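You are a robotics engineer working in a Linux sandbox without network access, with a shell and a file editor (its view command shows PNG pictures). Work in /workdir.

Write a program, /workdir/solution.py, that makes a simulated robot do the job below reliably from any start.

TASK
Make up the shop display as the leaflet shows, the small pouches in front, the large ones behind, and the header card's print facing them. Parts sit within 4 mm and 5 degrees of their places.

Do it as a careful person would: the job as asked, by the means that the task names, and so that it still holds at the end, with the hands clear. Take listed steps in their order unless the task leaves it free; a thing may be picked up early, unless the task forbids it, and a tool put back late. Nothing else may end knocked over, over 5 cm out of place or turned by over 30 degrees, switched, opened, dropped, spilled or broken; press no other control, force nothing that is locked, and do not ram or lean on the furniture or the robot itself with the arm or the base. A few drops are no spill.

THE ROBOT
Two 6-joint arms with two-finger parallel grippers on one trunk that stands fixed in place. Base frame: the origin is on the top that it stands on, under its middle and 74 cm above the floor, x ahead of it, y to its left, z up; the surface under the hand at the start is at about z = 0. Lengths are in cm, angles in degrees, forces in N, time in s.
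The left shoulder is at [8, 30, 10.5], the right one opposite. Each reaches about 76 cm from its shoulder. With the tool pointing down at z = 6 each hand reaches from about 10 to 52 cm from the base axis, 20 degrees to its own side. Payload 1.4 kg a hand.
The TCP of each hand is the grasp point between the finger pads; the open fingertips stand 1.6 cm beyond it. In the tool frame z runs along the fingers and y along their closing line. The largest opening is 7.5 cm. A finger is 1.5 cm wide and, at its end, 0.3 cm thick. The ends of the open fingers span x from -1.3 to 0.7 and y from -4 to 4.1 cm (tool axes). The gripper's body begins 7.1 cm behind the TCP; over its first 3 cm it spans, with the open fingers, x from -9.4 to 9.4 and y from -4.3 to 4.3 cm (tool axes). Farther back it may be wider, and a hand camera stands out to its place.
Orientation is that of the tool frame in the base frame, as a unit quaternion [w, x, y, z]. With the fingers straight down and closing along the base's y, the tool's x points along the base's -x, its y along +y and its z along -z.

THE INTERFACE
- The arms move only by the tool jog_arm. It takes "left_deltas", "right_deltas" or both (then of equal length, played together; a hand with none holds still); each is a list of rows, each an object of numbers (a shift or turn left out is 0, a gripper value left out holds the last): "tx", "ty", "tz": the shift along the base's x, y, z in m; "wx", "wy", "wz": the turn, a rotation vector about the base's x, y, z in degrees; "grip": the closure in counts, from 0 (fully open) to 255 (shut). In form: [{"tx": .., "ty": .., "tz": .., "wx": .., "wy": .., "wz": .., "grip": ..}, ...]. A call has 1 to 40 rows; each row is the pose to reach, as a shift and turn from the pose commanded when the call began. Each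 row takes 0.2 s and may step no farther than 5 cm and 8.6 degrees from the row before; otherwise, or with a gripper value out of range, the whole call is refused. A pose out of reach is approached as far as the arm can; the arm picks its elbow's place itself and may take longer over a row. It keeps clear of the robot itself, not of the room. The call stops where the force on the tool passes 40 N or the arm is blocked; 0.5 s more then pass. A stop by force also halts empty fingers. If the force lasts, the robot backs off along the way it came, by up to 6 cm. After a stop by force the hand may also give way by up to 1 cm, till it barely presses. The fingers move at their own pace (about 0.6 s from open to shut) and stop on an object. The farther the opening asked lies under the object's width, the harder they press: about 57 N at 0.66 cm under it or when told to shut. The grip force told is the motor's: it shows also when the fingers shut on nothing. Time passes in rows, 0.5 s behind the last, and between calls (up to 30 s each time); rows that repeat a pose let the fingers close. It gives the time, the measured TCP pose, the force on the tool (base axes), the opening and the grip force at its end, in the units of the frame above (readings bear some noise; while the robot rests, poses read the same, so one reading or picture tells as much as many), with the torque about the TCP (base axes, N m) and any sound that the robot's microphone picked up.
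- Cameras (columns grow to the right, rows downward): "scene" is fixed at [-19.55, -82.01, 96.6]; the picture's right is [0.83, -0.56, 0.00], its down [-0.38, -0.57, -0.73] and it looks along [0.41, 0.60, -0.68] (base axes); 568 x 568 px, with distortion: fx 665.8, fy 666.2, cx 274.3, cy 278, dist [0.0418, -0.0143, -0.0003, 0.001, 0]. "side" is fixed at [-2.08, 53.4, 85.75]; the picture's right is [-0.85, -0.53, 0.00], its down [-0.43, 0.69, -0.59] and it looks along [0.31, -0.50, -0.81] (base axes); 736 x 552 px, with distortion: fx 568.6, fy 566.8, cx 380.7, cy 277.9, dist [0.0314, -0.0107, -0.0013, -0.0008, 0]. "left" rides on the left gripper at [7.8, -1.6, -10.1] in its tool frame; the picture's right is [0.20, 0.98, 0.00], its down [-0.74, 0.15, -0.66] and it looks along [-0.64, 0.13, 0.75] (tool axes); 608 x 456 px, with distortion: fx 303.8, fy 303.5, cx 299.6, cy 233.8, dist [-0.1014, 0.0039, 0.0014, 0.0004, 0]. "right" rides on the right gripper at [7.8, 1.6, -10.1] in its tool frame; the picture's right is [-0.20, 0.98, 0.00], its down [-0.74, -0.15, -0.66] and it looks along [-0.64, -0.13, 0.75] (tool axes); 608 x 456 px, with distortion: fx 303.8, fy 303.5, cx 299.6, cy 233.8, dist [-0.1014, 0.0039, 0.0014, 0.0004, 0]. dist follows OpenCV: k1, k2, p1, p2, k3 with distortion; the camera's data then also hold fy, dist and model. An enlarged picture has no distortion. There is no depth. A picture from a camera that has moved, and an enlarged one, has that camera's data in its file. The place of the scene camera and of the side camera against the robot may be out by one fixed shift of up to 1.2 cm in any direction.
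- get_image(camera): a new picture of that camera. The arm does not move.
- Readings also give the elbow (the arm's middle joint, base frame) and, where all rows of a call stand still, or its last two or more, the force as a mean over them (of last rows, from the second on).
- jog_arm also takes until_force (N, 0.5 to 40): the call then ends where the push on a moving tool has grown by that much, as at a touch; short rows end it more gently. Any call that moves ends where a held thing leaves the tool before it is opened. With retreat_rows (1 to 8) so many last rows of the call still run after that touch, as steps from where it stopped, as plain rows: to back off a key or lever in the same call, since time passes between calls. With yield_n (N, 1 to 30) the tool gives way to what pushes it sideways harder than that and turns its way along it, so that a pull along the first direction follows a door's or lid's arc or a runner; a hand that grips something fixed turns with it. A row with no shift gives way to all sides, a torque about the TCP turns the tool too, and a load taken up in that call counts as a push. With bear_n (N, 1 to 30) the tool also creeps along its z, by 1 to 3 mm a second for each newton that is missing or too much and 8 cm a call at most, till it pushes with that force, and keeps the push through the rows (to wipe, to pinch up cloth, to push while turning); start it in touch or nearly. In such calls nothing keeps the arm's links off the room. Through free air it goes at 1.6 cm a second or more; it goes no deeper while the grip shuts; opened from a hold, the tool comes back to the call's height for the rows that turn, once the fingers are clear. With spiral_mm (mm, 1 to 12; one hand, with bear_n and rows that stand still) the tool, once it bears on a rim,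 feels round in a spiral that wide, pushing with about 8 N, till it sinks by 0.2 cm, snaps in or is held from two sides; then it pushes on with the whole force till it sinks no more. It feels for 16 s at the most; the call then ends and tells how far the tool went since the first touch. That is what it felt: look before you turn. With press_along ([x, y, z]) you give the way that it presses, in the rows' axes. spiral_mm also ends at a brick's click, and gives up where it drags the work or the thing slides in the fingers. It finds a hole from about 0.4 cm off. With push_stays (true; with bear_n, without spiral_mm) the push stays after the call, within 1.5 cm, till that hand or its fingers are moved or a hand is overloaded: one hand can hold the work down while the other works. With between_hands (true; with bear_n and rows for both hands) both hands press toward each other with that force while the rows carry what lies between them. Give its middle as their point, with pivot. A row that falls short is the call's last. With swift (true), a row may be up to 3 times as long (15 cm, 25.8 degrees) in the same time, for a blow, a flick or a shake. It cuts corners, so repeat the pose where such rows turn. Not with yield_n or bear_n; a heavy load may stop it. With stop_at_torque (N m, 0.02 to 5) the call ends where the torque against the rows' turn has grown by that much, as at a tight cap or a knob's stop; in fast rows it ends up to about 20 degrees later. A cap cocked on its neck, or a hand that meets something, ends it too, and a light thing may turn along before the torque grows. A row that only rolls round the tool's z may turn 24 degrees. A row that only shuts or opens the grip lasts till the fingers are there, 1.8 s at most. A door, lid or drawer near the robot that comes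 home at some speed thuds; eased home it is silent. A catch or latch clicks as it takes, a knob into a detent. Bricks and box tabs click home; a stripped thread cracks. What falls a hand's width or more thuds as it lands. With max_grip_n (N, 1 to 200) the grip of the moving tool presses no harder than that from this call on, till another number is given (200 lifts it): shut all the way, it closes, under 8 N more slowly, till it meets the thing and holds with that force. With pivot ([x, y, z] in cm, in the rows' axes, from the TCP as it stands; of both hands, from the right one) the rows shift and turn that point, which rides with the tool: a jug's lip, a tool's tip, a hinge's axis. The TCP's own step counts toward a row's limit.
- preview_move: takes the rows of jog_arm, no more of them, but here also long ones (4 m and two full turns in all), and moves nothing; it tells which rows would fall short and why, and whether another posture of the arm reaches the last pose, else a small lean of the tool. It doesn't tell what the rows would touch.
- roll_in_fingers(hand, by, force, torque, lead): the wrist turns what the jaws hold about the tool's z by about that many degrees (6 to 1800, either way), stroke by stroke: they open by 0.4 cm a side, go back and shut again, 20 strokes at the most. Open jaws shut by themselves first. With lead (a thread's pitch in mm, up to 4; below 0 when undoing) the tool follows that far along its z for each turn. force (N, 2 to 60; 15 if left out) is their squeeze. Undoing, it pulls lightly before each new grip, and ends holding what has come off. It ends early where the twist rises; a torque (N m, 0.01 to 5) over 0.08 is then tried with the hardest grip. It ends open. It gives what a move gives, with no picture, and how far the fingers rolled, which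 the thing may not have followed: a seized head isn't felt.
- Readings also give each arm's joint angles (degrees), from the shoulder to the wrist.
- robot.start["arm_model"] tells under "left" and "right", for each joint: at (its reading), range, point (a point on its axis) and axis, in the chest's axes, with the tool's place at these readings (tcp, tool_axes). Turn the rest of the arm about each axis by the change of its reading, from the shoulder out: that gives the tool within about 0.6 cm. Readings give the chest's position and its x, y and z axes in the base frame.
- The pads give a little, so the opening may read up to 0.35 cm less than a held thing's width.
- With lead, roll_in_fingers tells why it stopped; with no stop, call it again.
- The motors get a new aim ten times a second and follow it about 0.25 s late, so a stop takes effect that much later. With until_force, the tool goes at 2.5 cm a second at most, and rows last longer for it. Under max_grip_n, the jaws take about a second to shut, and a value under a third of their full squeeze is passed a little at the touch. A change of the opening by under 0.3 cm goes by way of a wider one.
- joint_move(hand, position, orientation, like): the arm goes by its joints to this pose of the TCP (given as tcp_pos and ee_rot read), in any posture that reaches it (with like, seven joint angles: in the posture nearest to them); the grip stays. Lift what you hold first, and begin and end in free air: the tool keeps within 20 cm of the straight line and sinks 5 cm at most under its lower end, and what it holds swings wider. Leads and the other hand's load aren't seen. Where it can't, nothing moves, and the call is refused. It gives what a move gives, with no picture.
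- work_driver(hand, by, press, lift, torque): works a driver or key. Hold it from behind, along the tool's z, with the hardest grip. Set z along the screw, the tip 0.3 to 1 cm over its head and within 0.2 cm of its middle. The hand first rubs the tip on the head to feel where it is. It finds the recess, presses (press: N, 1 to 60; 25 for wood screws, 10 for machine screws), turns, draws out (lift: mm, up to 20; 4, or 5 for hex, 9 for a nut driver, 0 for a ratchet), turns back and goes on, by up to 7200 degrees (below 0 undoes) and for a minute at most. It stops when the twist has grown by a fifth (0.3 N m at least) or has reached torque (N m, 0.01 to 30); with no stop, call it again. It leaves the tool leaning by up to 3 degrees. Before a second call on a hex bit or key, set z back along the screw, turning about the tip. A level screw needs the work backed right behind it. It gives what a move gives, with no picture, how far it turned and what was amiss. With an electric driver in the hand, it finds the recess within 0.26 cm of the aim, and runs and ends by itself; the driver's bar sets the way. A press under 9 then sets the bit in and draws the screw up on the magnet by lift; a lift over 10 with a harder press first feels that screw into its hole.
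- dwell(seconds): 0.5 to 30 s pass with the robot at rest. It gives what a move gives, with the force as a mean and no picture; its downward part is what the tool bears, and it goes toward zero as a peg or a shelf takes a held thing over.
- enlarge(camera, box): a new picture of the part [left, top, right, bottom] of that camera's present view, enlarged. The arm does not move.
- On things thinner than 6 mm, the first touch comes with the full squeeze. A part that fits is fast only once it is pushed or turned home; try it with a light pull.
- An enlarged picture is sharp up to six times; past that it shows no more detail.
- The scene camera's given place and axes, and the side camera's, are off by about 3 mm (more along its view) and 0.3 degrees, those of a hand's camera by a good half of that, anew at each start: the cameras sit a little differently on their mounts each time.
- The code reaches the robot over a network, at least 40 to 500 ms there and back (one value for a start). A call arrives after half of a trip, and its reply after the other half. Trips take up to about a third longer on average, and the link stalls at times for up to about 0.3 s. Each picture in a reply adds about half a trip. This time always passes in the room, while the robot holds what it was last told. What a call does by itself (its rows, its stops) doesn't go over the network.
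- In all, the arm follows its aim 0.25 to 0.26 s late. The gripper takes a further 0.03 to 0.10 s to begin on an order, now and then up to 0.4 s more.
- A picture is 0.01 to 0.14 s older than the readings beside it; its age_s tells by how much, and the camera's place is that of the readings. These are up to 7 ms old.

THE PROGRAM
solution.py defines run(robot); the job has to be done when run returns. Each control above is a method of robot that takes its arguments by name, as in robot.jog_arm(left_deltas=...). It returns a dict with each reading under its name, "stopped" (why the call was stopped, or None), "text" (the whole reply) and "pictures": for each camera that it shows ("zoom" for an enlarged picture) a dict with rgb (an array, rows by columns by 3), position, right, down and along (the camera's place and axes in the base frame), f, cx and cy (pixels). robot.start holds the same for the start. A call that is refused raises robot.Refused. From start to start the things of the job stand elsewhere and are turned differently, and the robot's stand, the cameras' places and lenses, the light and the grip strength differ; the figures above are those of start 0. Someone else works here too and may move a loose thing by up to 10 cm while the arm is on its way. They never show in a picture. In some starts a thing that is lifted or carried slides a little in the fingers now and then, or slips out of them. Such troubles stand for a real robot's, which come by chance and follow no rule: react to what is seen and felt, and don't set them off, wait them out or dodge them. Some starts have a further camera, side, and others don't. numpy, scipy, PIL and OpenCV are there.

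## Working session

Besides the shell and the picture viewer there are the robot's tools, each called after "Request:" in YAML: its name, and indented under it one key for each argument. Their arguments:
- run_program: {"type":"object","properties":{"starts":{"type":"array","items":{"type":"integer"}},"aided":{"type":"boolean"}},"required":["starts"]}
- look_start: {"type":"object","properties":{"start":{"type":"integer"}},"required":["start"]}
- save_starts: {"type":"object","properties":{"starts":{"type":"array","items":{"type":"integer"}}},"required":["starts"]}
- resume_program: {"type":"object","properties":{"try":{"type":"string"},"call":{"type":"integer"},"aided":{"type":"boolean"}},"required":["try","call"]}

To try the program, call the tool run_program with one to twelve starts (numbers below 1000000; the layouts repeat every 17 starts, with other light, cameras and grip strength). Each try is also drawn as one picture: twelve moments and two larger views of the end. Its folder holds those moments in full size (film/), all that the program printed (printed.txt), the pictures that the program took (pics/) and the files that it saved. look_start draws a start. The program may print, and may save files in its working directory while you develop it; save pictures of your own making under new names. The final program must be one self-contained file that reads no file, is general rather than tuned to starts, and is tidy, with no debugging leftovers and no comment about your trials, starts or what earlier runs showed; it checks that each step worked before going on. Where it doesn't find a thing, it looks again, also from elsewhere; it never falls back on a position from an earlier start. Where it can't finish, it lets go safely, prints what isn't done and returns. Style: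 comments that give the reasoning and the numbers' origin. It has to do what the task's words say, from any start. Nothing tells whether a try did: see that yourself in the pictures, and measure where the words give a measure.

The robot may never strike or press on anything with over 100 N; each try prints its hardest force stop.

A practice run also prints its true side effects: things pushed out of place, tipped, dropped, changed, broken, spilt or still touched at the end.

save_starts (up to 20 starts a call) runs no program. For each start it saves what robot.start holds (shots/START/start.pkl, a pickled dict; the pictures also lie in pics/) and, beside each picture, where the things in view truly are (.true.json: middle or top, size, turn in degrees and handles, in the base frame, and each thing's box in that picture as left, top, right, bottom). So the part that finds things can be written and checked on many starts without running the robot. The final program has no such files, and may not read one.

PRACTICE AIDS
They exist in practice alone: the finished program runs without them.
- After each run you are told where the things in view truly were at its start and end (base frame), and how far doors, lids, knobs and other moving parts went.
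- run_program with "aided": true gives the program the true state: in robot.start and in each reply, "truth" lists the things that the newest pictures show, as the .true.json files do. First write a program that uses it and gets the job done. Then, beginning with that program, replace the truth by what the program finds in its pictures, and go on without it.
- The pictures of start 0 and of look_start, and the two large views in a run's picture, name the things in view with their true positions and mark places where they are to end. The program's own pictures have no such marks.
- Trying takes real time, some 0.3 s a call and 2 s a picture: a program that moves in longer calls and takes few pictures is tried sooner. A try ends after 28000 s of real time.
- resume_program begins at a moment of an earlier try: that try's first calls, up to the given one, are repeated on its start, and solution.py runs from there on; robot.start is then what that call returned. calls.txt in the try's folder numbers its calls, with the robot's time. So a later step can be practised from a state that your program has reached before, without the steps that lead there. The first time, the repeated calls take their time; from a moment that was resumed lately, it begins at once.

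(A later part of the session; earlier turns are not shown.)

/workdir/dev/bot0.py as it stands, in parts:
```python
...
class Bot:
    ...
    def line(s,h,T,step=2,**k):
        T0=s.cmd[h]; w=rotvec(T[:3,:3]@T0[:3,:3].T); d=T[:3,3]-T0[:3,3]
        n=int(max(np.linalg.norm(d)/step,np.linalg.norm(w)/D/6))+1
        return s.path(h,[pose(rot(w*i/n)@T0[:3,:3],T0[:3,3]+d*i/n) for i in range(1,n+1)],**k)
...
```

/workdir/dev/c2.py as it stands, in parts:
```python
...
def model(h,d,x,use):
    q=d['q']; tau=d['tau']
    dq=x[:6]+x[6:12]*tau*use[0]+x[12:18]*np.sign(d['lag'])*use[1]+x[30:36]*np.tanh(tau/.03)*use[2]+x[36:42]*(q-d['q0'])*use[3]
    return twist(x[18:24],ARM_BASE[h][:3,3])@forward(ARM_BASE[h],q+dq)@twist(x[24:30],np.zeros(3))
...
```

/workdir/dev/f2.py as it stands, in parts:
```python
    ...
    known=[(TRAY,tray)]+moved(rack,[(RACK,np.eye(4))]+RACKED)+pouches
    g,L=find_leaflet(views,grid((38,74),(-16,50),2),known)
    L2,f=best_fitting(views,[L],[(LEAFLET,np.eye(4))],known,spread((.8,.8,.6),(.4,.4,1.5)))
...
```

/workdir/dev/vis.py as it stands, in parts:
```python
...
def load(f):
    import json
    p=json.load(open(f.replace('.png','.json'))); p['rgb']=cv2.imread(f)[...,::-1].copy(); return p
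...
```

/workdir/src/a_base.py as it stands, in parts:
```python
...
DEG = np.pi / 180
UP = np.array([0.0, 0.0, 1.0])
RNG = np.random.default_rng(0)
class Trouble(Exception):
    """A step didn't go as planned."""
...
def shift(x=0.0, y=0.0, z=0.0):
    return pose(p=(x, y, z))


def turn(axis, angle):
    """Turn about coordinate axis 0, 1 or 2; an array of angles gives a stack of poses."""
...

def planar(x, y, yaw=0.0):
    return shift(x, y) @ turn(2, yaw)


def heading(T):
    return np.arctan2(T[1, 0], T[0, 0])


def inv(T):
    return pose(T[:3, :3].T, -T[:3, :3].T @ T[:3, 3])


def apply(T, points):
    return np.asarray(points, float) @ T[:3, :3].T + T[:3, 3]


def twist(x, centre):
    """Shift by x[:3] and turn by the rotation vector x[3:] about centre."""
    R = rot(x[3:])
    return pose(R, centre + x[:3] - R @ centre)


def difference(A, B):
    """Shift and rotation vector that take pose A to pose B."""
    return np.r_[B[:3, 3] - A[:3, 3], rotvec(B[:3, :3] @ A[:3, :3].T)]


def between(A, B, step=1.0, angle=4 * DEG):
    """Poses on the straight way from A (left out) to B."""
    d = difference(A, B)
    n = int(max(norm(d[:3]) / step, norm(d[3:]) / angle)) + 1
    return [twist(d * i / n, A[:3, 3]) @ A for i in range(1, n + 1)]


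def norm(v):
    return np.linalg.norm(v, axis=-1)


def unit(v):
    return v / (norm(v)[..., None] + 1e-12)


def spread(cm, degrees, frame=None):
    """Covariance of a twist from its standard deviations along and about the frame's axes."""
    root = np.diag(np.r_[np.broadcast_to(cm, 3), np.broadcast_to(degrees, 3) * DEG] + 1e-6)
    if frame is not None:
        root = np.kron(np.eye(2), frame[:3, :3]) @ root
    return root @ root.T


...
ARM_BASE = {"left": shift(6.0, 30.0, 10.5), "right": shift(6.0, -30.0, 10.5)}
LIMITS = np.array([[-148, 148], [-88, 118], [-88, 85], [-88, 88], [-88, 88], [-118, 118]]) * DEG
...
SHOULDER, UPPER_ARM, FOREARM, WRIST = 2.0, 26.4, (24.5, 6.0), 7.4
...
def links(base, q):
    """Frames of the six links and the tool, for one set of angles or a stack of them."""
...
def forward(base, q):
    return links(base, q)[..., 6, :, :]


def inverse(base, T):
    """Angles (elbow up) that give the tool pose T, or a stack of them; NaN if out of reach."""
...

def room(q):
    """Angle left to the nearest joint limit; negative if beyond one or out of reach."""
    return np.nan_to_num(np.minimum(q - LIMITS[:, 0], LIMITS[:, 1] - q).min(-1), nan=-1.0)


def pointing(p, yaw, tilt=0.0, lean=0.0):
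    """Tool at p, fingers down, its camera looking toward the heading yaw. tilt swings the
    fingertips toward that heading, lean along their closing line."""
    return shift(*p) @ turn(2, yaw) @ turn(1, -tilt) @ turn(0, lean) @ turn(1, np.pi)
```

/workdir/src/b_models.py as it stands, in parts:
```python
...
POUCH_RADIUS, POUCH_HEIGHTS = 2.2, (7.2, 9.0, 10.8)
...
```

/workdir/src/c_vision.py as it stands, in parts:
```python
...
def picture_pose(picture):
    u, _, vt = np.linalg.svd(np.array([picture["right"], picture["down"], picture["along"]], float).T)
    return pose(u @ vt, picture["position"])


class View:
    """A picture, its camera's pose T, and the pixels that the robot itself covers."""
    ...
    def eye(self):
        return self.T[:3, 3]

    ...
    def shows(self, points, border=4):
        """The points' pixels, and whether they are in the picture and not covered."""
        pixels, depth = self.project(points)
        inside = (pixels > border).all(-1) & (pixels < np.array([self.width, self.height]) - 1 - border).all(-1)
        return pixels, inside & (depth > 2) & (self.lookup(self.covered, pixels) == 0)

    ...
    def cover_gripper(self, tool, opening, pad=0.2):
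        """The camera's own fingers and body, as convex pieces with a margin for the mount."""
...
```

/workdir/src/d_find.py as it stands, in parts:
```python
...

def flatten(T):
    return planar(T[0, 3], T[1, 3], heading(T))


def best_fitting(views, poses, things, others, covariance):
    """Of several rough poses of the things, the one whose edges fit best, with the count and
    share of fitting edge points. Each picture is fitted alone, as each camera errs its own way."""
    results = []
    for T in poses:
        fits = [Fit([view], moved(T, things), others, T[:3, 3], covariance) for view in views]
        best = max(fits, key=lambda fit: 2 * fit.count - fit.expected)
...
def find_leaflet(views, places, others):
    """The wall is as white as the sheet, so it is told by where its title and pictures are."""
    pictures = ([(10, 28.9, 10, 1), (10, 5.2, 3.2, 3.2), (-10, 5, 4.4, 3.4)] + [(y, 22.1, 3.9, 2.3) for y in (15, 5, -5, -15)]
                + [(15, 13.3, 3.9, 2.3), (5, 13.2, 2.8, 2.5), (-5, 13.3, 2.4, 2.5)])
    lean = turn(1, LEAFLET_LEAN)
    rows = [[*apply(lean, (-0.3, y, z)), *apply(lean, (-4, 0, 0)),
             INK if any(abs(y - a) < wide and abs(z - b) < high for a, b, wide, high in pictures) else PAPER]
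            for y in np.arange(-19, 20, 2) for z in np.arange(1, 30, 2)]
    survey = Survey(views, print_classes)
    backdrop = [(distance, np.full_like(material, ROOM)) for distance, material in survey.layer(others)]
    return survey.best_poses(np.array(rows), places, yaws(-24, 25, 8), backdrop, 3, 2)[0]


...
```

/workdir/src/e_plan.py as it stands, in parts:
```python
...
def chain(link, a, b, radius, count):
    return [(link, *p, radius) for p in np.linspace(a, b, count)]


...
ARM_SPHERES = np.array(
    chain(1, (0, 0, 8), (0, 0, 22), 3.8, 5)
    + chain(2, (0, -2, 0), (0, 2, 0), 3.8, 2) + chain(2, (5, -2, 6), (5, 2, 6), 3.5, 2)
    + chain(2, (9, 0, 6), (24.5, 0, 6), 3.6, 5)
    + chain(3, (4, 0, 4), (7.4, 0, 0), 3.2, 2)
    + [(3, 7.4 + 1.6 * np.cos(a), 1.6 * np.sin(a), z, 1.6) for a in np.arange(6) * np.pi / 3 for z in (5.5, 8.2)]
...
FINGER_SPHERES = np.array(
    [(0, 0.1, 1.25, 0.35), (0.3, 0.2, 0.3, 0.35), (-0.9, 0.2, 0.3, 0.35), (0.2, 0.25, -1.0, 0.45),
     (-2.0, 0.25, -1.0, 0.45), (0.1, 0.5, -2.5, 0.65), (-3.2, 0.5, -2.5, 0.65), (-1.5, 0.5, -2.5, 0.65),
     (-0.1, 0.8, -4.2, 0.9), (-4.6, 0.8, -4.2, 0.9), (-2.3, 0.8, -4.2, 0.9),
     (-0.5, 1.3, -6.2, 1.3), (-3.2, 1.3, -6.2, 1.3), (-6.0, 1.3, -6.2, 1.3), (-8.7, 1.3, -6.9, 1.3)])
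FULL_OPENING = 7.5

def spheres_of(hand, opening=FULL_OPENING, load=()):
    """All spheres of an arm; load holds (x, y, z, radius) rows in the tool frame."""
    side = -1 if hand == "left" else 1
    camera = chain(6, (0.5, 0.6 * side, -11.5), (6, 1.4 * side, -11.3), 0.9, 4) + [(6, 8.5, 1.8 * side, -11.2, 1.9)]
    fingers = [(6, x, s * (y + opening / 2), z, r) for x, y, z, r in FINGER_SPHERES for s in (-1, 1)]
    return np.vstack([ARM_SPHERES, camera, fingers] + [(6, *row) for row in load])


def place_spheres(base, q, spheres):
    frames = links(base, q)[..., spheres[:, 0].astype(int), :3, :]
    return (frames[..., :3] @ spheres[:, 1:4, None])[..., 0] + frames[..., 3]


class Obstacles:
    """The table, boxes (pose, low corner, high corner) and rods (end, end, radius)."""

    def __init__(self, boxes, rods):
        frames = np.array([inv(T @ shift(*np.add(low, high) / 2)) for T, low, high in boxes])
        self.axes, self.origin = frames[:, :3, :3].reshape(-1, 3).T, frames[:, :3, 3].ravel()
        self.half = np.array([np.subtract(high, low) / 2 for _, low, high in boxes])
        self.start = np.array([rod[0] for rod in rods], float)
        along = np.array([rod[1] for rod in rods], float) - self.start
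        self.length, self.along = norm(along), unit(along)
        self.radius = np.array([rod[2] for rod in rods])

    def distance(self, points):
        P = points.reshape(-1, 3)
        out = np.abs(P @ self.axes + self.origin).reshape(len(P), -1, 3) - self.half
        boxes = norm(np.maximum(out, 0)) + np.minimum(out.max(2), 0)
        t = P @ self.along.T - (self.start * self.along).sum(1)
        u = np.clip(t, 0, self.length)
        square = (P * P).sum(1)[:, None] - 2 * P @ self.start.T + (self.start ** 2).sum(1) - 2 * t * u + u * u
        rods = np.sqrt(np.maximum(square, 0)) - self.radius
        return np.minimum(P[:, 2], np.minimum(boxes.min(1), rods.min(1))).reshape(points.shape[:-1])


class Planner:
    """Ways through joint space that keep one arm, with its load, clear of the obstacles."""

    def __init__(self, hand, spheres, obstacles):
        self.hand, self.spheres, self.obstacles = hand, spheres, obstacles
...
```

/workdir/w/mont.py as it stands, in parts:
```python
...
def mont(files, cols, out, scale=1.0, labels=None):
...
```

```bash
cd /workdir && sed -i 's/yaws(-24, 25, 8), backdrop, 3, 2)\[0\]/yaws(-70, 71, 10), backdrop, 5, 2.5)[0]/' src/d_find.py && sed -i 's/grid((38,74),(-16,50),2)/grid((36,76),(-24,50),2.5)/' dev/f2.py && python dev/f2.py scene > w/o2; python dev/f2.py scene,side > w/o1; paste w/o1 w/o2
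```

```text
0 649 [53.    6.75] 3 [53.036  7.508] 2.1 101 0.63 2.6	0 336 [53.5   6.75] 5 [53.09   6.419] 5.0 32 0.28 1.4
1 437 [51.5  19.75] -2 [51.375 20.686] -3.4 112 0.7 2.7	1 205 [51.5  20.25] -4 [51.463 20.71 ] -3.8 110 0.69 1.6
2 434 [53.  16.5] 2 [53.238 15.591] 0.8 69 0.61 2.6	2 437 [52.25 16.25] 1 [51.795 16.292] 0.3 69 0.49 1.4
3 914 [51.5 11. ] 1 [51.751 11.959] -0.7 151 0.6 2.4	3 483 [51.   11.25] 0 [50.855 11.899] -0.1 133 0.62 1.4
4 372 [46. 31.] 3 [45.499 31.066] 2.8 101 0.59 2.0	4 101 [46.  31.5] 3 [45.875 30.909] 2.6 88 0.48 1.1
5 566 [49.75 12.25] 2 [49.945 12.342] 1.2 116 0.7 2.5	5 126 [50.5 12. ] 2 [50.077 12.314] 1.0 116 0.71 1.3
6 518 [50.25  7.5 ] 10 [50.209  8.12 ] 11.4 94 0.51 2.7	6 372 [50.25  7.25] 10 [49.857  7.683] 10.9 63 0.51 1.5
7 700 [54.25  6.75] -45 [54.46   6.985] -44.9 94 0.5 2.9	7 409 [54.75  6.75] -45 [54.894  7.064] -44.9 120 0.64 1.3
8 958 [47.75  7.25] -1 [47.629  7.538] -0.3 140 0.68 2.7	8 581 [47.75  7.25] 0 [47.806  7.563] 0.1 71 0.7 1.4
9 530 [53.  1.] 1 [53.047  1.295] 0.5 121 0.5 2.2	9 347 [53.  1.] 2 [52.614  1.59 ] 1.0 69 0.48 1.4
10 523 [49.    7.25] 1 [49.252  7.727] 0.5 70 0.56 2.4	10 499 [49.75  7.75] 1 [49.538  8.11 ] 0.2 81 0.65 1.4
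11 622 [47.25 11.5 ] 4 [46.383 11.921] 3.5 114 0.68 2.8	11 311 [47.  11.5] 5 [46.364 11.832] 4.0 102 0.61 1.4
12 362 [52.25  7.25] -2 [51.79  8.03] -2.3 57 0.59 2.5	12 58 [53.    8.25] -8 [52.853  8.603] -7.8 28 0.27 1.4
13 579 [52.75 25.25] 0 [52.32 25.91] -1.0 110 0.66 3.0	13 303 [52.75 25.5 ] -3 [52.369 25.946] -1.4 111 0.66 1.4
14 477 [50.25 26.5 ] 1 [49.487 26.824] 0.6 104 0.59 2.7	14 189 [50.5 26. ] 1 [50.515 26.142] 0.7 86 0.53 1.3
15 118 [46.5  32.25] -3 [46.725 33.467] -3.2 43 0.49 2.9	15 94 [46.   32.25] -2 [45.528 33.151] -2.3 47 0.4 1.4
16 708 [52.25 20.25] 2 [52.14  20.322] 0.8 152 0.73 3.0	16 491 [52.25 20.25] 1 [51.849 20.219] 0.6 135 0.63 1.5
```

View /workdir/shots/7/pics/000_side.png

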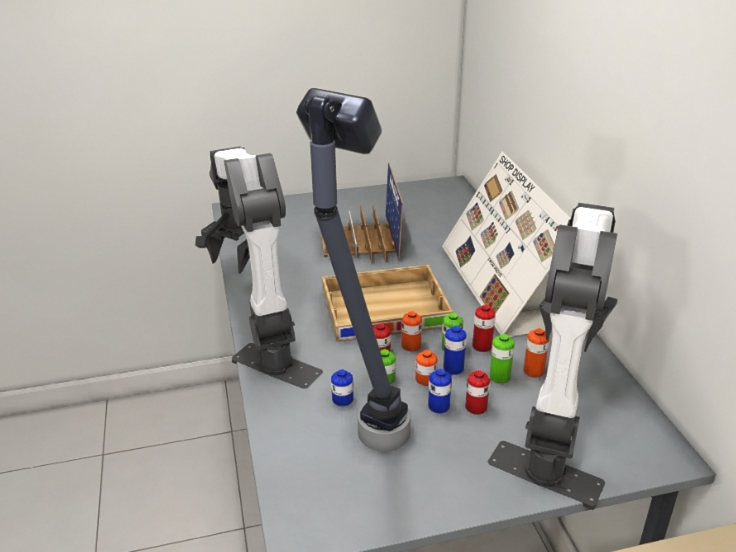

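```bash
cd /workdir && cat > dev/m5.py <<'E'
exec(open('/workdir/dev/lib.py').read())
leaf=pickle.load(open('w/leaf.pkl','rb')); ims=[]
for s in range(17):
    st=pickle.load(open(f'shots/{s}/start.pkl','rb')); tr=json.load(open(f'shots/{s}/pics/000_scene.true.json'))['things']
    Y,X=np.meshgrid(np.arange(110,-80,-.5),np.arange(110,-20,-.5)); P=np.stack([X,Y,X*0],-1); acc=0; n=0
    vs=sorted([View(st['pictures'][c]) for c in ('scene','side')],key=lambda v:v.shows(np.array([(x,y,0.) for x in range(20,90,5) for y in range(50,100,5)]))[1].sum())
    im=np.zeros(P.shape,np.uint8)
    for v in vs:
        uv,ok=v.shows(P); im[ok]=cv2.remap(v.rgb[...,::-1].copy(),uv.astype(np.float32),None,cv2.INTER_LINEAR)[ok]
    px=lambda p:(int((110-p[1])*2),int((110-p[0])*2))
    L=leaf[s]; A=apply(L,[(22,-100,0),(22,100,0),(0,21,0),(0,-21,0)]); cv2.line(im,px(A[0]),px(A[1]),(0,0,255)); cv2.line(im,px(A[2]),px(A[3]),(0,255,255))
    for y in (60,70,80,90): cv2.line(im,px((0,y)),px((110,y)),(255,0,0) if y>60 else (0,255,0))
    ims.append(im); print(s,st['right_tcp_pos'],st['left_tcp_pos'],'leaf',L[:2,3].round(0),'tray',tr[0]['centre'][:2],tr[0]['yaw'],'hdr',tr[6]['centre'][:2],tr[6]['yaw'])
mont(ims,5,'w/a.png',1)
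E
python dev/m5.py
```

```text
0 [39.96, -29.66, 12.08] [39.35, 29.73, 11.03] leaf [53.  8.] tray [33.4, 1.2] -5.0 hdr [37.3, 31.2] -90.0
1 [39.78, -29.7, 11.75] [39.53, 30.08, 11.02] leaf [51. 21.] tray [30.4, 11.6] 92.0 hdr [37.8, 40.3] -88.0
2 [39.71, -29.71, 11.84] [25.0, 48.79, 13.62] leaf [53. 16.] tray [31.9, 12.6] -96.0 hdr [44.7, 47.7] -73.0
3 [39.73, -29.71, 11.87] [24.56, 49.01, 10.37] leaf [52. 12.] tray [31.7, 10.0] -175.0 hdr [37.6, 42.5] -93.0
4 [39.82, -29.7, 12.35] [39.79, 29.67, 10.08] leaf [45. 31.] tray [28.6, 23.7] 179.0 hdr [32.2, 50.8] -115.0
5 [39.77, -29.68, 11.86] [39.75, 29.67, 11.21] leaf [50. 12.] tray [33.9, 7.4] -87.0 hdr [35.8, 42.4] -74.0
6 [39.58, -29.73, 12.52] [39.81, 29.71, 11.94] leaf [50.  8.] tray [30.3, 2.8] -94.0 hdr [37.2, 32.4] -81.0
7 [29.88, -24.29, 12.37] [19.77, 52.54, 11.63] leaf [54.  7.] tray [36.0, 20.6] -47.0 hdr [66.4, 35.7] -142.0
8 [39.77, -29.58, 12.58] [29.85, 24.26, 12.72] leaf [48.  8.] tray [32.5, 0.8] -91.0 hdr [37.4, 35.0] -73.0
9 [39.78, -29.55, 12.68] [39.85, 29.83, 11.92] leaf [53.  1.] tray [30.8, 4.2] -7.0 hdr [34.4, 31.4] -88.0
10 [39.72, -29.68, 11.92] [22.0, 51.05, 10.79] leaf [49.  8.] tray [29.5, 5.8] -163.0 hdr [33.8, 41.9] -82.0
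11 [39.8, -29.65, 12.68] [30.55, 29.71, 13.27] leaf [46. 12.] tray [30.9, 1.3] -86.0 hdr [37.2, 36.4] -74.0
12 [39.93, -29.57, 12.67] [39.65, 29.71, 11.62] leaf [52.  8.] tray [31.0, 1.7] 154.0 hdr [36.1, 33.3] -77.0
13 [39.69, -29.7, 11.85] [39.65, 29.65, 10.98] leaf [52. 26.] tray [38.2, 20.7] -89.0 hdr [27.9, 56.9] -58.0
14 [39.75, -29.66, 11.75] [39.75, 29.65, 10.14] leaf [49. 27.] tray [27.7, 20.8] 9.0 hdr [31.1, 48.1] -111.0
15 [39.77, -29.67, 11.76] [39.85, 29.67, 10.87] leaf [47. 33.] tray [33.2, 22.5] -85.0 hdr [37.8, 54.9] -71.0
16 [39.82, -29.7, 12.53] [23.92, 49.71, 13.0] leaf [52. 20.] tray [31.8, 12.4] -166.0 hdr [45.5, 46.0] -83.0
```

View /workdir/w/a.png

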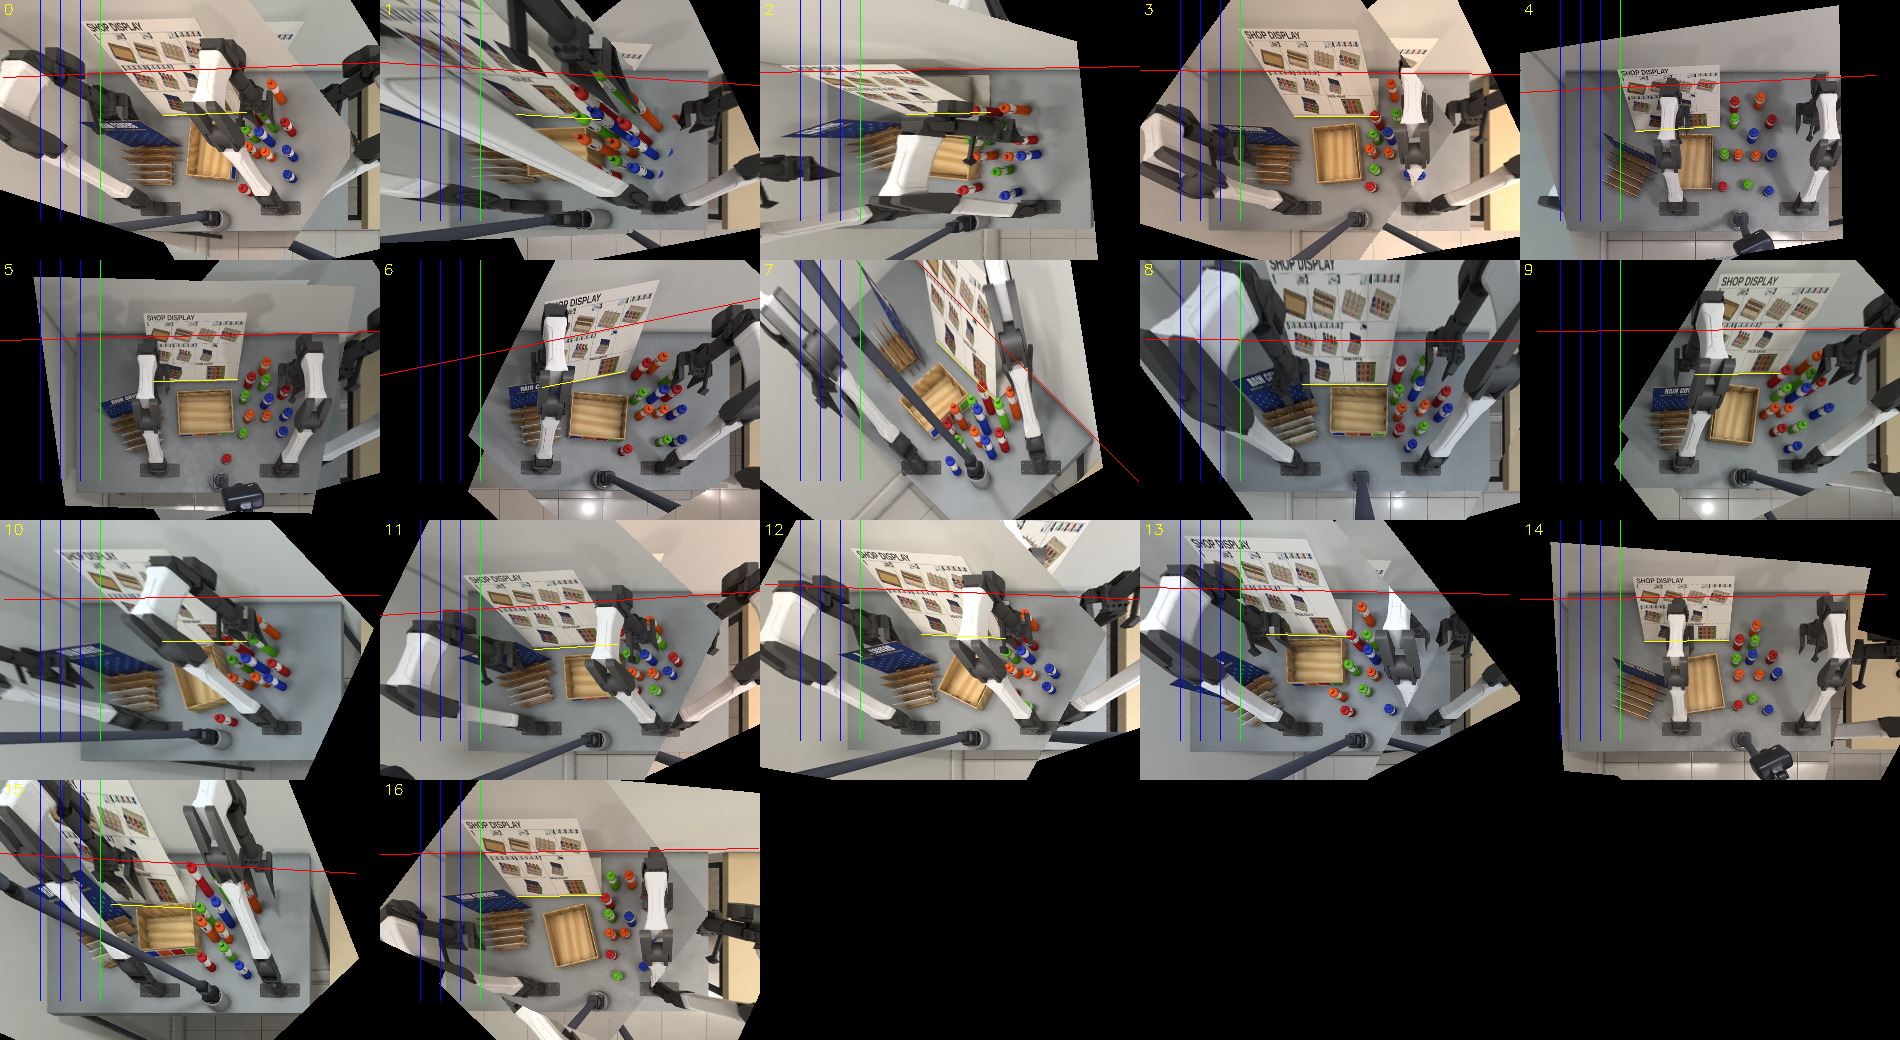

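```bash
cd /workdir && python - <<'E'
import pickle,json
for s in (0,4):
    log=pickle.load(open(f'runs/010_start{s}/log.pkl','rb'))
    for e in log[:2]: print(s,e['r']['left_joint angles'],e['r']['right_joint angles'])
from PIL import Image
import glob
for f in sorted(glob.glob('runs/009_start0/pics/*zoom.png')): print(Image.open(f).size)
log=pickle.load(open('runs/009_start0/log.pkl','rb'))
for e in log:
    if e['name']=='enlarge': print(e['args'])
E
```

```text
0 [0.2, 14.2, 0.0, 60.4, 85.8, 89.8, 0.4] [0.3, 25.9, 0.0, 73.8, 81.1, 89.5, 0.4]
0 [0.3, 14.2, 0.0, 60.3, 85.8, 89.8, 0.4] [0.2, 13.9, 0.0, 58.7, 85.4, 89.4, 0.4]
4 [0.3, 14.5, 0.0, 59.0, 85.9, 89.7, 0.1] [0.4, 25.4, 0.0, 73.9, 81.3, 89.6, 0.1]
4 [0.4, 14.4, 0.0, 59.0, 85.8, 89.8, 0.2] [0.3, 14.1, 0.0, 57.7, 83.9, 89.6, 0.0]
(568, 568)
(568, 568)
(568, 568)
(736, 550)
(736, 550)
(736, 550)
{'camera': 'scene', 'box': [171, 197, 347, 373]}
{'camera': 'scene', 'box': [95, 107, 278, 291]}
{'camera': 'scene', 'box': [184, 192, 510, 518]}
{'camera': 'side', 'box': [268, 171, 464, 367]}
{'camera': 'side', 'box': [122, 251, 397, 526]}
{'camera': 'side', 'box': [289, 26, 574, 310]}
```

```bash
cd /workdir && python - <<'E'
s=open('src/a_base.py').read()
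a=s.index('def room(q):'); b=s.index('def pointing')
s=s[:a]+s[b:]
s=s.replace('''def pointing(p, yaw, tilt=0.0, lean=0.0):
    """Tool at p, fingers down, its camera looking toward the heading yaw. tilt swings the
    fingertips toward that heading, lean along their closing line."""
    return shift(*p) @ turn(2, yaw)''','''def pointing(yaw, tilt=0.0, lean=0.0):
    """Tool with the fingers down and its camera looking toward the heading yaw. tilt swings the
    fingertips toward that heading, lean along their closing line."""
    return turn(2, yaw)''')
s=s.replace('''def planar(x, y, yaw=0.0):''','''def shifts(points):
    """A stack of pure shifts."""
    T = np.tile(np.eye(4), np.shape(points)[:-1] + (1, 1))
    T[..., :3, 3] = points
    return T


def planar(x, y, yaw=0.0):''')
s=s.replace('''def inv(T):''','''def flatten(T):
    return planar(T[0, 3], T[1, 3], heading(T))


def slant(T):
    """Angle between the frame's z axis and the vertical."""
    return np.arccos(np.clip(T[2, 2], -1, 1))


def inv(T):''')
open('src/a_base.py','w').write(s)
s=open('src/d_find.py').read()
s=s.replace('''def flatten(T):
    return planar(T[0, 3], T[1, 3], heading(T))


''','')
open('src/d_find.py','w').write(s)

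s=open('src/e_plan.py').read()
a=s.index('def spheres_of')
s=s[:a]+'''def spheres_of(hand, opening=FULL_OPENING, load=()):
    """All spheres of an arm; load holds (x, y, z, radius) rows in the tool frame."""
    side = -1 if hand == "left" else 1
    camera = chain(6, (0.5, 0.6 * side, -11.5), (6, 1.4 * side, -11.3), 0.9, 4) + [(6, 8.5, 1.8 * side, -11.2, 1.9)]
    fingers = [(6, x, s * (y + opening / 2), z, r) for x, y, z, r in FINGER_SPHERES for s in (-1, 1)]
    return np.vstack([ARM_SPHERES, camera, fingers] + [(6, *row) for row in load])


def spheres_in(solid):
    """Rows of (x, y, z, radius) that stand for a carried pouch or card."""
    if isinstance(solid, Round):
        return np.array([(0, 0, z, POUCH_RADIUS) for z in np.linspace(1.5, solid.high[2] - 2, 4)])
    xs, zs = (np.linspace(solid.low[i] + 0.3, solid.high[i] - 0.3, int((solid.high - solid.low)[i] / 2) + 2) for i in (0, 2))
    return np.array([(x, 0, z, 0.4) for i, x in enumerate(xs) for j, z in enumerate(zs)
                     if x in xs[[0, -1]] or z in zs[[0, -1]] or i % 2 + j % 2 == 0])


def place_spheres(frames, spheres):
    frames = frames[..., spheres[:, 0].astype(int), :3, :]
    return (frames[..., :3] @ spheres[:, 1:4, None])[..., 0] + frames[..., 3]


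class Obstacles:
    """The table, boxes (pose, low corner, high corner) and rods (end, end, radius). Where things
    may stand that aren't known yet, the hand has to stay over the height floor."""

    def __init__(self, boxes, rods, floor=0.0):
        frames = np.array([inv(T @ shift(*np.add(low, high) / 2)) for T, low, high in boxes])
        self.axes = frames[:, :3, :3].transpose(2, 1, 0).reshape(3, -1).astype(np.float32)
        self.origin = frames[:, :3, 3].T.ravel().astype(np.float32)
        self.half = np.array([np.subtract(high, low) / 2 for _, low, high in boxes], np.float32).T
        self.start = np.array([rod[0] for rod in rods], np.float32)
        along = np.array([rod[1] for rod in rods], np.float32) - self.start
        self.length, self.along = norm(along), unit(along)
        self.radius, self.floor = np.array([rod[2] for rod in rods], np.float32), floor

    def distance(self, points):
        P = points.reshape(-1, 3).astype(np.float32)
        out = np.abs(P @ self.axes + self.origin).reshape(len(P), 3, -1) - self.half
        boxes = np.sqrt((np.maximum(out, 0) ** 2).sum(1)) + np.minimum(out.max(1), 0)
        t = P @ self.along.T - (self.start * self.along).sum(1)
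        u = np.clip(t, 0, self.length)
        square = (P * P).sum(1)[:, None] - 2 * P @ self.start.T + (self.start ** 2).sum(1) - 2 * t * u + u * u
        rods = np.sqrt(np.maximum(square, 0)) - self.radius
        return np.minimum(P[:, 2], np.minimum(boxes.min(1), rods.min(1))).reshape(points.shape[:-1])


class Planner:
    """Ways through joint space that keep one arm, with its load, clear of the obstacles."""

    def __init__(self, arm, spheres, obstacles):
        self.arm, self.spheres, self.obstacles = arm, spheres, obstacles
        self.outer = spheres[:, 0] >= 3

    def gaps(self, q):
        """Each sphere's place, and its distance from the obstacles and from its own upper arm."""
        frames, foot = links(self.arm.base, q), self.arm.base[:3, 3]
        P = place_spheres(frames, self.spheres)
        own = P[..., 2] - self.obstacles.floor
        for a, b, radius in ((foot * (1, 1, 0), foot, 4.5), (frames[..., 1, None, :3, 3], frames[..., 2, None, :3, 3], 3.8)):
            u = np.clip(((P - a) * (b - a)).sum(-1) / ((b - a) ** 2).sum(-1), 0, 1)
            own = np.minimum(own, norm(P - a - u[..., None] * (b - a)) - radius)
        return P, np.minimum(self.obstacles.distance(P), np.where(self.outer, own, np.inf)) - self.spheres[:, 4]

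    def clearance(self, q):
        return self.gaps(q)[1].min(-1)

    def way(self, start, goal, margin):
        """Corner angles from start to goal. The margin holds but for the ends, where a sphere
        that is nearer than that has to gain room as it moves away."""
        ends = [self.gaps(q) for q in (start, goal)]

        def clear(q):
            (P, gaps), need = self.gaps(q), margin
            for there, gap in ends:
                need = np.minimum(need, gap - 0.15 + 0.1 * norm(P - there))
            return (gaps >= need).all() and usual_posture(q).all()

        def free(a, b):
            # The weights are each joint's longest lever, so nothing moves over 1.2 cm a step.
            q = np.linspace(a, b, int(norm((b - a) * (55, 55, 42, 32, 28, 16)) / 1.2) + 2)
            return clear(q[4::9] if len(q) > 4 else q) and clear(q)

        if free(start, goal):
            return [start, goal]
        trees = [[[start]], [[goal]]]
        for attempt in range(2000):
            grown, other = trees[attempt % 2], trees[1 - attempt % 2]
            route = grown[RNG.integers(len(grown)) if attempt > 40 else 0]
            # Most ways round lead over things, so new corners lean toward a raised arm.
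            step = RNG.normal(size=6) * (0.3, 0.2, 0.2, 0.3, 0.3, 0.5) + (0, -0.25, 0, -0.1, 0, 0)
            q = np.clip(route[-1] + step * RNG.uniform(0.3, 1.15) ** 2, *(self.arm.limits + (4 * DEG, -4 * DEG)).T)
            if not free(route[-1], q):
                continue
            grown.append(route + [q])
            for rest in sorted(other, key=lambda r: norm(r[-1] - q))[:3]:
                if free(q, rest[-1]):
                    corners = (grown[-1] + rest[::-1])[::1 if attempt % 2 == 0 else -1]
                    short, i = [start], 0
                    while i < len(corners) - 1:
                        i = next(j for j in range(len(corners) - 1, i, -1)
                                 if j == i + 1 or free(corners[i], corners[j]))
                        short.append(corners[i])
                    return short
        raise Trouble(f"no clear way for the {self.arm.hand} arm")


def usual_posture(q):
    """Rows give tool poses, and the robot finds the same angles for them only away from the
    stretched elbow and with the wrist ahead of the arm's foot."""
    slope = q[..., 1] + q[..., 2]
    ahead = (SHOULDER + UPPER_ARM * np.sin(q[..., 1]) + FOREARM[0] * np.cos(slope) + FOREARM[1] * np.sin(slope)
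             + WRIST * np.cos(slope + q[..., 3]))
    return (ahead > 5) & (q[..., 2] > -66 * DEG)
'''
open('src/e_plan.py','w').write(s)
E
cat > src/f_arm.py <<'E'
# ------------------------------------------------------------------------------- the arms

class Arm:
    """An arm with its gripper and camera. Its readings are out by degrees, so it keeps a model of
    their errors; angles q, the tool's pose and all goals are the true ones by that model."""

    # Spread of the errors: the joints' zeros, the twist of the arm's foot, that of the camera's mount.
    ERRORS = np.r_[np.array([1.2, 1.2, 1.2, 3.5, 2.5, 2.5]) * DEG, 1.8, 1.0, 0.7, np.array([0.5, 1.2, 0.3]) * DEG,
                   [0.25] * 3, [0.2 * DEG] * 3]
    # What the model leaves over: the gears' play and the links' sag.
    REST = spread(0.08, 0.2)

    def __init__(self, robot, hand):
        self.robot, self.hand, self.nominal = robot, hand, ARM_BASE[hand]
        self.note(robot.start)
        self.home, self.command = self.reading, forward(self.nominal, self.reading)
        self.lens = View(robot.start["pictures"][hand])
        self.mount = inv(self.command) @ self.lens.T
        self.lens.cover_gripper(self.command, FULL_OPENING)
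        self.lead, self.sightings = np.zeros(6), []
        self.calibrate()

    def note(self, reply):
        R = Rotation.from_quat(np.roll(reply[f"{self.hand}_ee_rot"], -1)).as_matrix()
        self.reply, self.opening = reply, reply[f"{self.hand}_opening"]
        self.reading = inverse(self.nominal, pose(R, reply[f"{self.hand}_tcp_pos"]))

    @property
    def q(self):
        return self.reading + self.errors[:6]

    @property
    def pose(self):
        return forward(self.base, self.q)

    def angles(self, T):
        return inverse(self.base, T)

    def room(self, q):
        """Angle left to the nearest joint limit; negative if beyond one or out of reach."""
        room = np.minimum(q - self.limits[:, 0], self.limits[:, 1] - q).min(-1)
        return np.where(usual_posture(q), room, -1.0)

    # The model of its errors

    def camera(self, reading, errors=None):
        errors = self.errors if errors is None else errors
        base = twist(errors[6:12], self.nominal[:3, 3]) @ self.nominal
        return forward(base, reading + errors[:6]) @ self.mount @ twist(errors[12:], np.zeros(3))

    def sensitivity(self, reading):
        """The camera's twist for one standard deviation of each error."""
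        T = self.camera(reading)
        return np.stack([difference(T, self.camera(reading, self.errors + step)) for step in np.diag(self.ERRORS / 100)], 1) * 100

    def calibrate(self):
        """Fit the errors to the sightings (reading, camera pose, information). Besides, the tool
        is within about a centimetre of its reading in the starting posture."""
        self.errors = np.zeros(len(self.ERRORS))
        for step in range(8):
            J, T = self.sensitivity(self.home), self.camera(self.home)
            lever = (T @ inv(self.mount) - T)[:3, 3]
            J = J[:3] + np.cross(J[3:].T, lever).T
            miss = forward(self.nominal, self.home)[:3, 3] - T[:3, 3] - lever
            A, b = np.eye(len(self.ERRORS)) + J.T @ J, J.T @ miss - self.errors / self.ERRORS
            for reading, T, information in self.sightings:
                J, miss = self.sensitivity(reading), difference(self.camera(reading), T)
                W = np.linalg.solve(np.eye(6) + information @ self.REST, information)
                if step > 2:
                    W = W / (1 + miss @ W @ miss / 20)
                A, b = A + J.T @ W @ J, b + J.T @ W @ miss
            self.errors = self.errors + np.linalg.solve(A, b) * self.ERRORS
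        self.doubt = np.linalg.inv(A)
        self.base = twist(self.errors[6:12], self.nominal[:3, 3]) @ self.nominal
        # The robot keeps its readings within their ranges; the hard stops lie 2 degrees past those.
        self.limits = LIMITS + np.clip(self.errors[:6, None], (-2 * DEG, -np.inf), (np.inf, 2 * DEG))

    # Looking

    def look(self):
        picture = self.robot.get_image(camera=self.hand)["pictures"][self.hand]
        self.reading = inverse(self.nominal, picture_pose(picture) @ inv(self.mount))
        view = View(picture, self.camera(self.reading))
        view.cover_gripper(self.pose, self.opening, 0.2 if self.sightings else 0.4)
        return view

    def preview(self, q):
        """The camera as it would stand at these angles, for telling what it would show."""
        self.lens.T = self.camera(q - self.errors[:6])
        return self.lens

    def viewpoints(self, target, nearest, farthest, count=1500):
        """Random reachable angles from which the camera has the target over the fingers."""
        offset = target - self.base[:3, 3]
        tools = pointing(np.arctan2(offset[1], offset[0]) + RNG.normal(size=count) * 50 * DEG,
                         RNG.uniform(-15, 85, count) * DEG, RNG.normal(size=count) * 15 * DEG)
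        sight = unit(np.c_[RNG.uniform(-0.2, 0.2, count), RNG.uniform(-0.3, -0.05, count), np.ones(count)])
        local = apply(self.mount, sight * RNG.uniform(nearest, farthest, (count, 1)))
        tools[:, :3, 3] = target - np.einsum("ijk,ik->ij", tools[:, :3, :3], local)
        q = self.angles(tools)
        return q[(self.room(q) > 8 * DEG) & (np.abs(q[:, 4]) < 60 * DEG)]

    # Moving

    def jog(self, poses, **extra):
        rows = [dict(zip(("tx", "ty", "tz", "wx", "wy", "wz"),
                         (difference(self.command, T) / np.repeat((100, DEG), 3)).tolist()), **extra) for T in poses]
        self.note(self.robot.jog_arm(**{f"{self.hand}_deltas": rows}))
        self.command = poses[-1]
        if self.reply["stopped"]:
            why = self.reply["stopped"]
            self.resume()
            raise Trouble(f"the {self.hand} arm was stopped: {why}")

    def resume(self):
        """After a stop the commanded pose isn't known; a move to where the tool is sets it."""
        self.command, self.lead = forward(self.nominal, self.reading), np.zeros(6)
        try:
            self.note(self.robot.joint_move(hand=self.hand, position=list(self.reply[f"{self.hand}_tcp_pos"]),
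                                            orientation=list(self.reply[f"{self.hand}_ee_rot"])))
        except self.robot.Refused:
            pass

    def follow(self, corners, pace=3.6):
        """Go through these angles, at most pace cm a row. The arm is a quarter second late, so
        each sharp corner is held for a row."""
        def commands(q):
            return forward(self.nominal, np.clip(q - self.errors[:6] + self.lead, *LIMITS.T))

        corners, poses = np.array(corners), []
        bends = np.r_[(unit(np.diff(corners[:-1], axis=0)) * unit(np.diff(corners[1:], axis=0))).sum(1) < 0.9, False]
        for a, b, bend in zip(corners, corners[1:], bends):
            fine = commands(np.linspace(a, b, 13))
            steps = np.array([difference(A, B) for A, B in zip(fine, fine[1:])])
            count = int(12 * max(norm(steps[:, :3]).max() / pace, norm(steps[:, 3:]).max() / (1.9 * pace * DEG))) + 1
            poses += [*commands(np.linspace(a, b, count + 1)[1:])] + [fine[-1]] * int(bend)
        # In 22 rows the tool turns by less than half a turn, which a rotation vector can tell.
        for first in range(0, len(poses), 22):
            self.jog(poses[first:first + 22])
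        self.aim = corners[-1]

    def line(self, *goals, pace=1.0):
        """Straight from the last aim through the tool poses."""
        poses = [forward(self.base, self.aim)]
        for goal in goals:
            poses += between(poses[-1], goal, pace * 0.95, pace * 1.8 * DEG)
        q = self.angles(np.array(poses))
        if self.room(q).min() < -1.5 * DEG:
            raise Trouble(f"out of the {self.hand} arm's reach")
        self.follow(q, pace)

    def settle(self, points, tolerance=0.08, tries=4):
        """Friction leaves each joint some tenths of a degree short, so add what is missing to the
        command till these points of the tool frame are where the aim puts them."""
        for _ in range(tries):
            if norm(apply(self.pose, points) - apply(forward(self.base, self.aim), points)).max() < tolerance:
                break
            self.lead = np.clip(self.lead + self.aim - self.q, -1.2 * DEG, 1.2 * DEG)
            self.follow([self.aim] * 3)

    def relax(self):
        """Command the pose that it is in, so that it stops pressing and won't jump."""
        self.lead = np.zeros(6)
        self.follow([self.q] * 2)

    def grip(self, opening):
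        self.jog([self.command] * 3, grip=round(255 * (1 - opening / FULL_OPENING)))

    def column(self, T, height, pivot=(0, 0, 0)):
        """Angles for rising straight up from the tool pose T. Higher up the wrist can't point
        straight down, so the tool tilts outward, about the pivot (tool frame), as far as it must."""
        angles, tilt, centre = [self.angles(T)], 0.0, apply(T, pivot)
        axis = np.cross(unit((centre - self.base[:3, 3]) * (1, 1, 0)), UP)
        for z in np.linspace(0, height, int(height) + 2)[1:]:
            tilts = tilt + np.arange(0, 6, 0.5) * DEG
            q = self.angles(np.array([twist(np.r_[z * UP, axis * angle], centre) @ T for angle in tilts]))
            usable = np.flatnonzero(self.room(q) >= min(self.room(angles[0]), 4 * DEG))
            if not len(usable):
                break
            tilt = tilts[usable[0]]
            angles.append(q[usable[0]])
        return angles
E
sed -i 's/        self.lead, self.sightings = np.zeros(6), \[\]\n        self.calibrate()/X/' src/f_arm.py
python - <<'E'
s=open('/workdir/src/f_arm.py').read()
s=s.replace('''        self.lead, self.sightings = np.zeros(6), []
        self.calibrate()
''','''        self.lead, self.sightings, self.aim = np.zeros(6), [], self.reading
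        self.calibrate()
''')
s=s.replace('''        self.command, self.lead = forward(self.nominal, self.reading), np.zeros(6)
        try''','''        self.command, self.lead, self.aim = forward(self.nominal, self.reading), np.zeros(6), self.q
        try''')
open('/workdir/src/f_arm.py','w').write(s)
E
```

```text
(no output)
```

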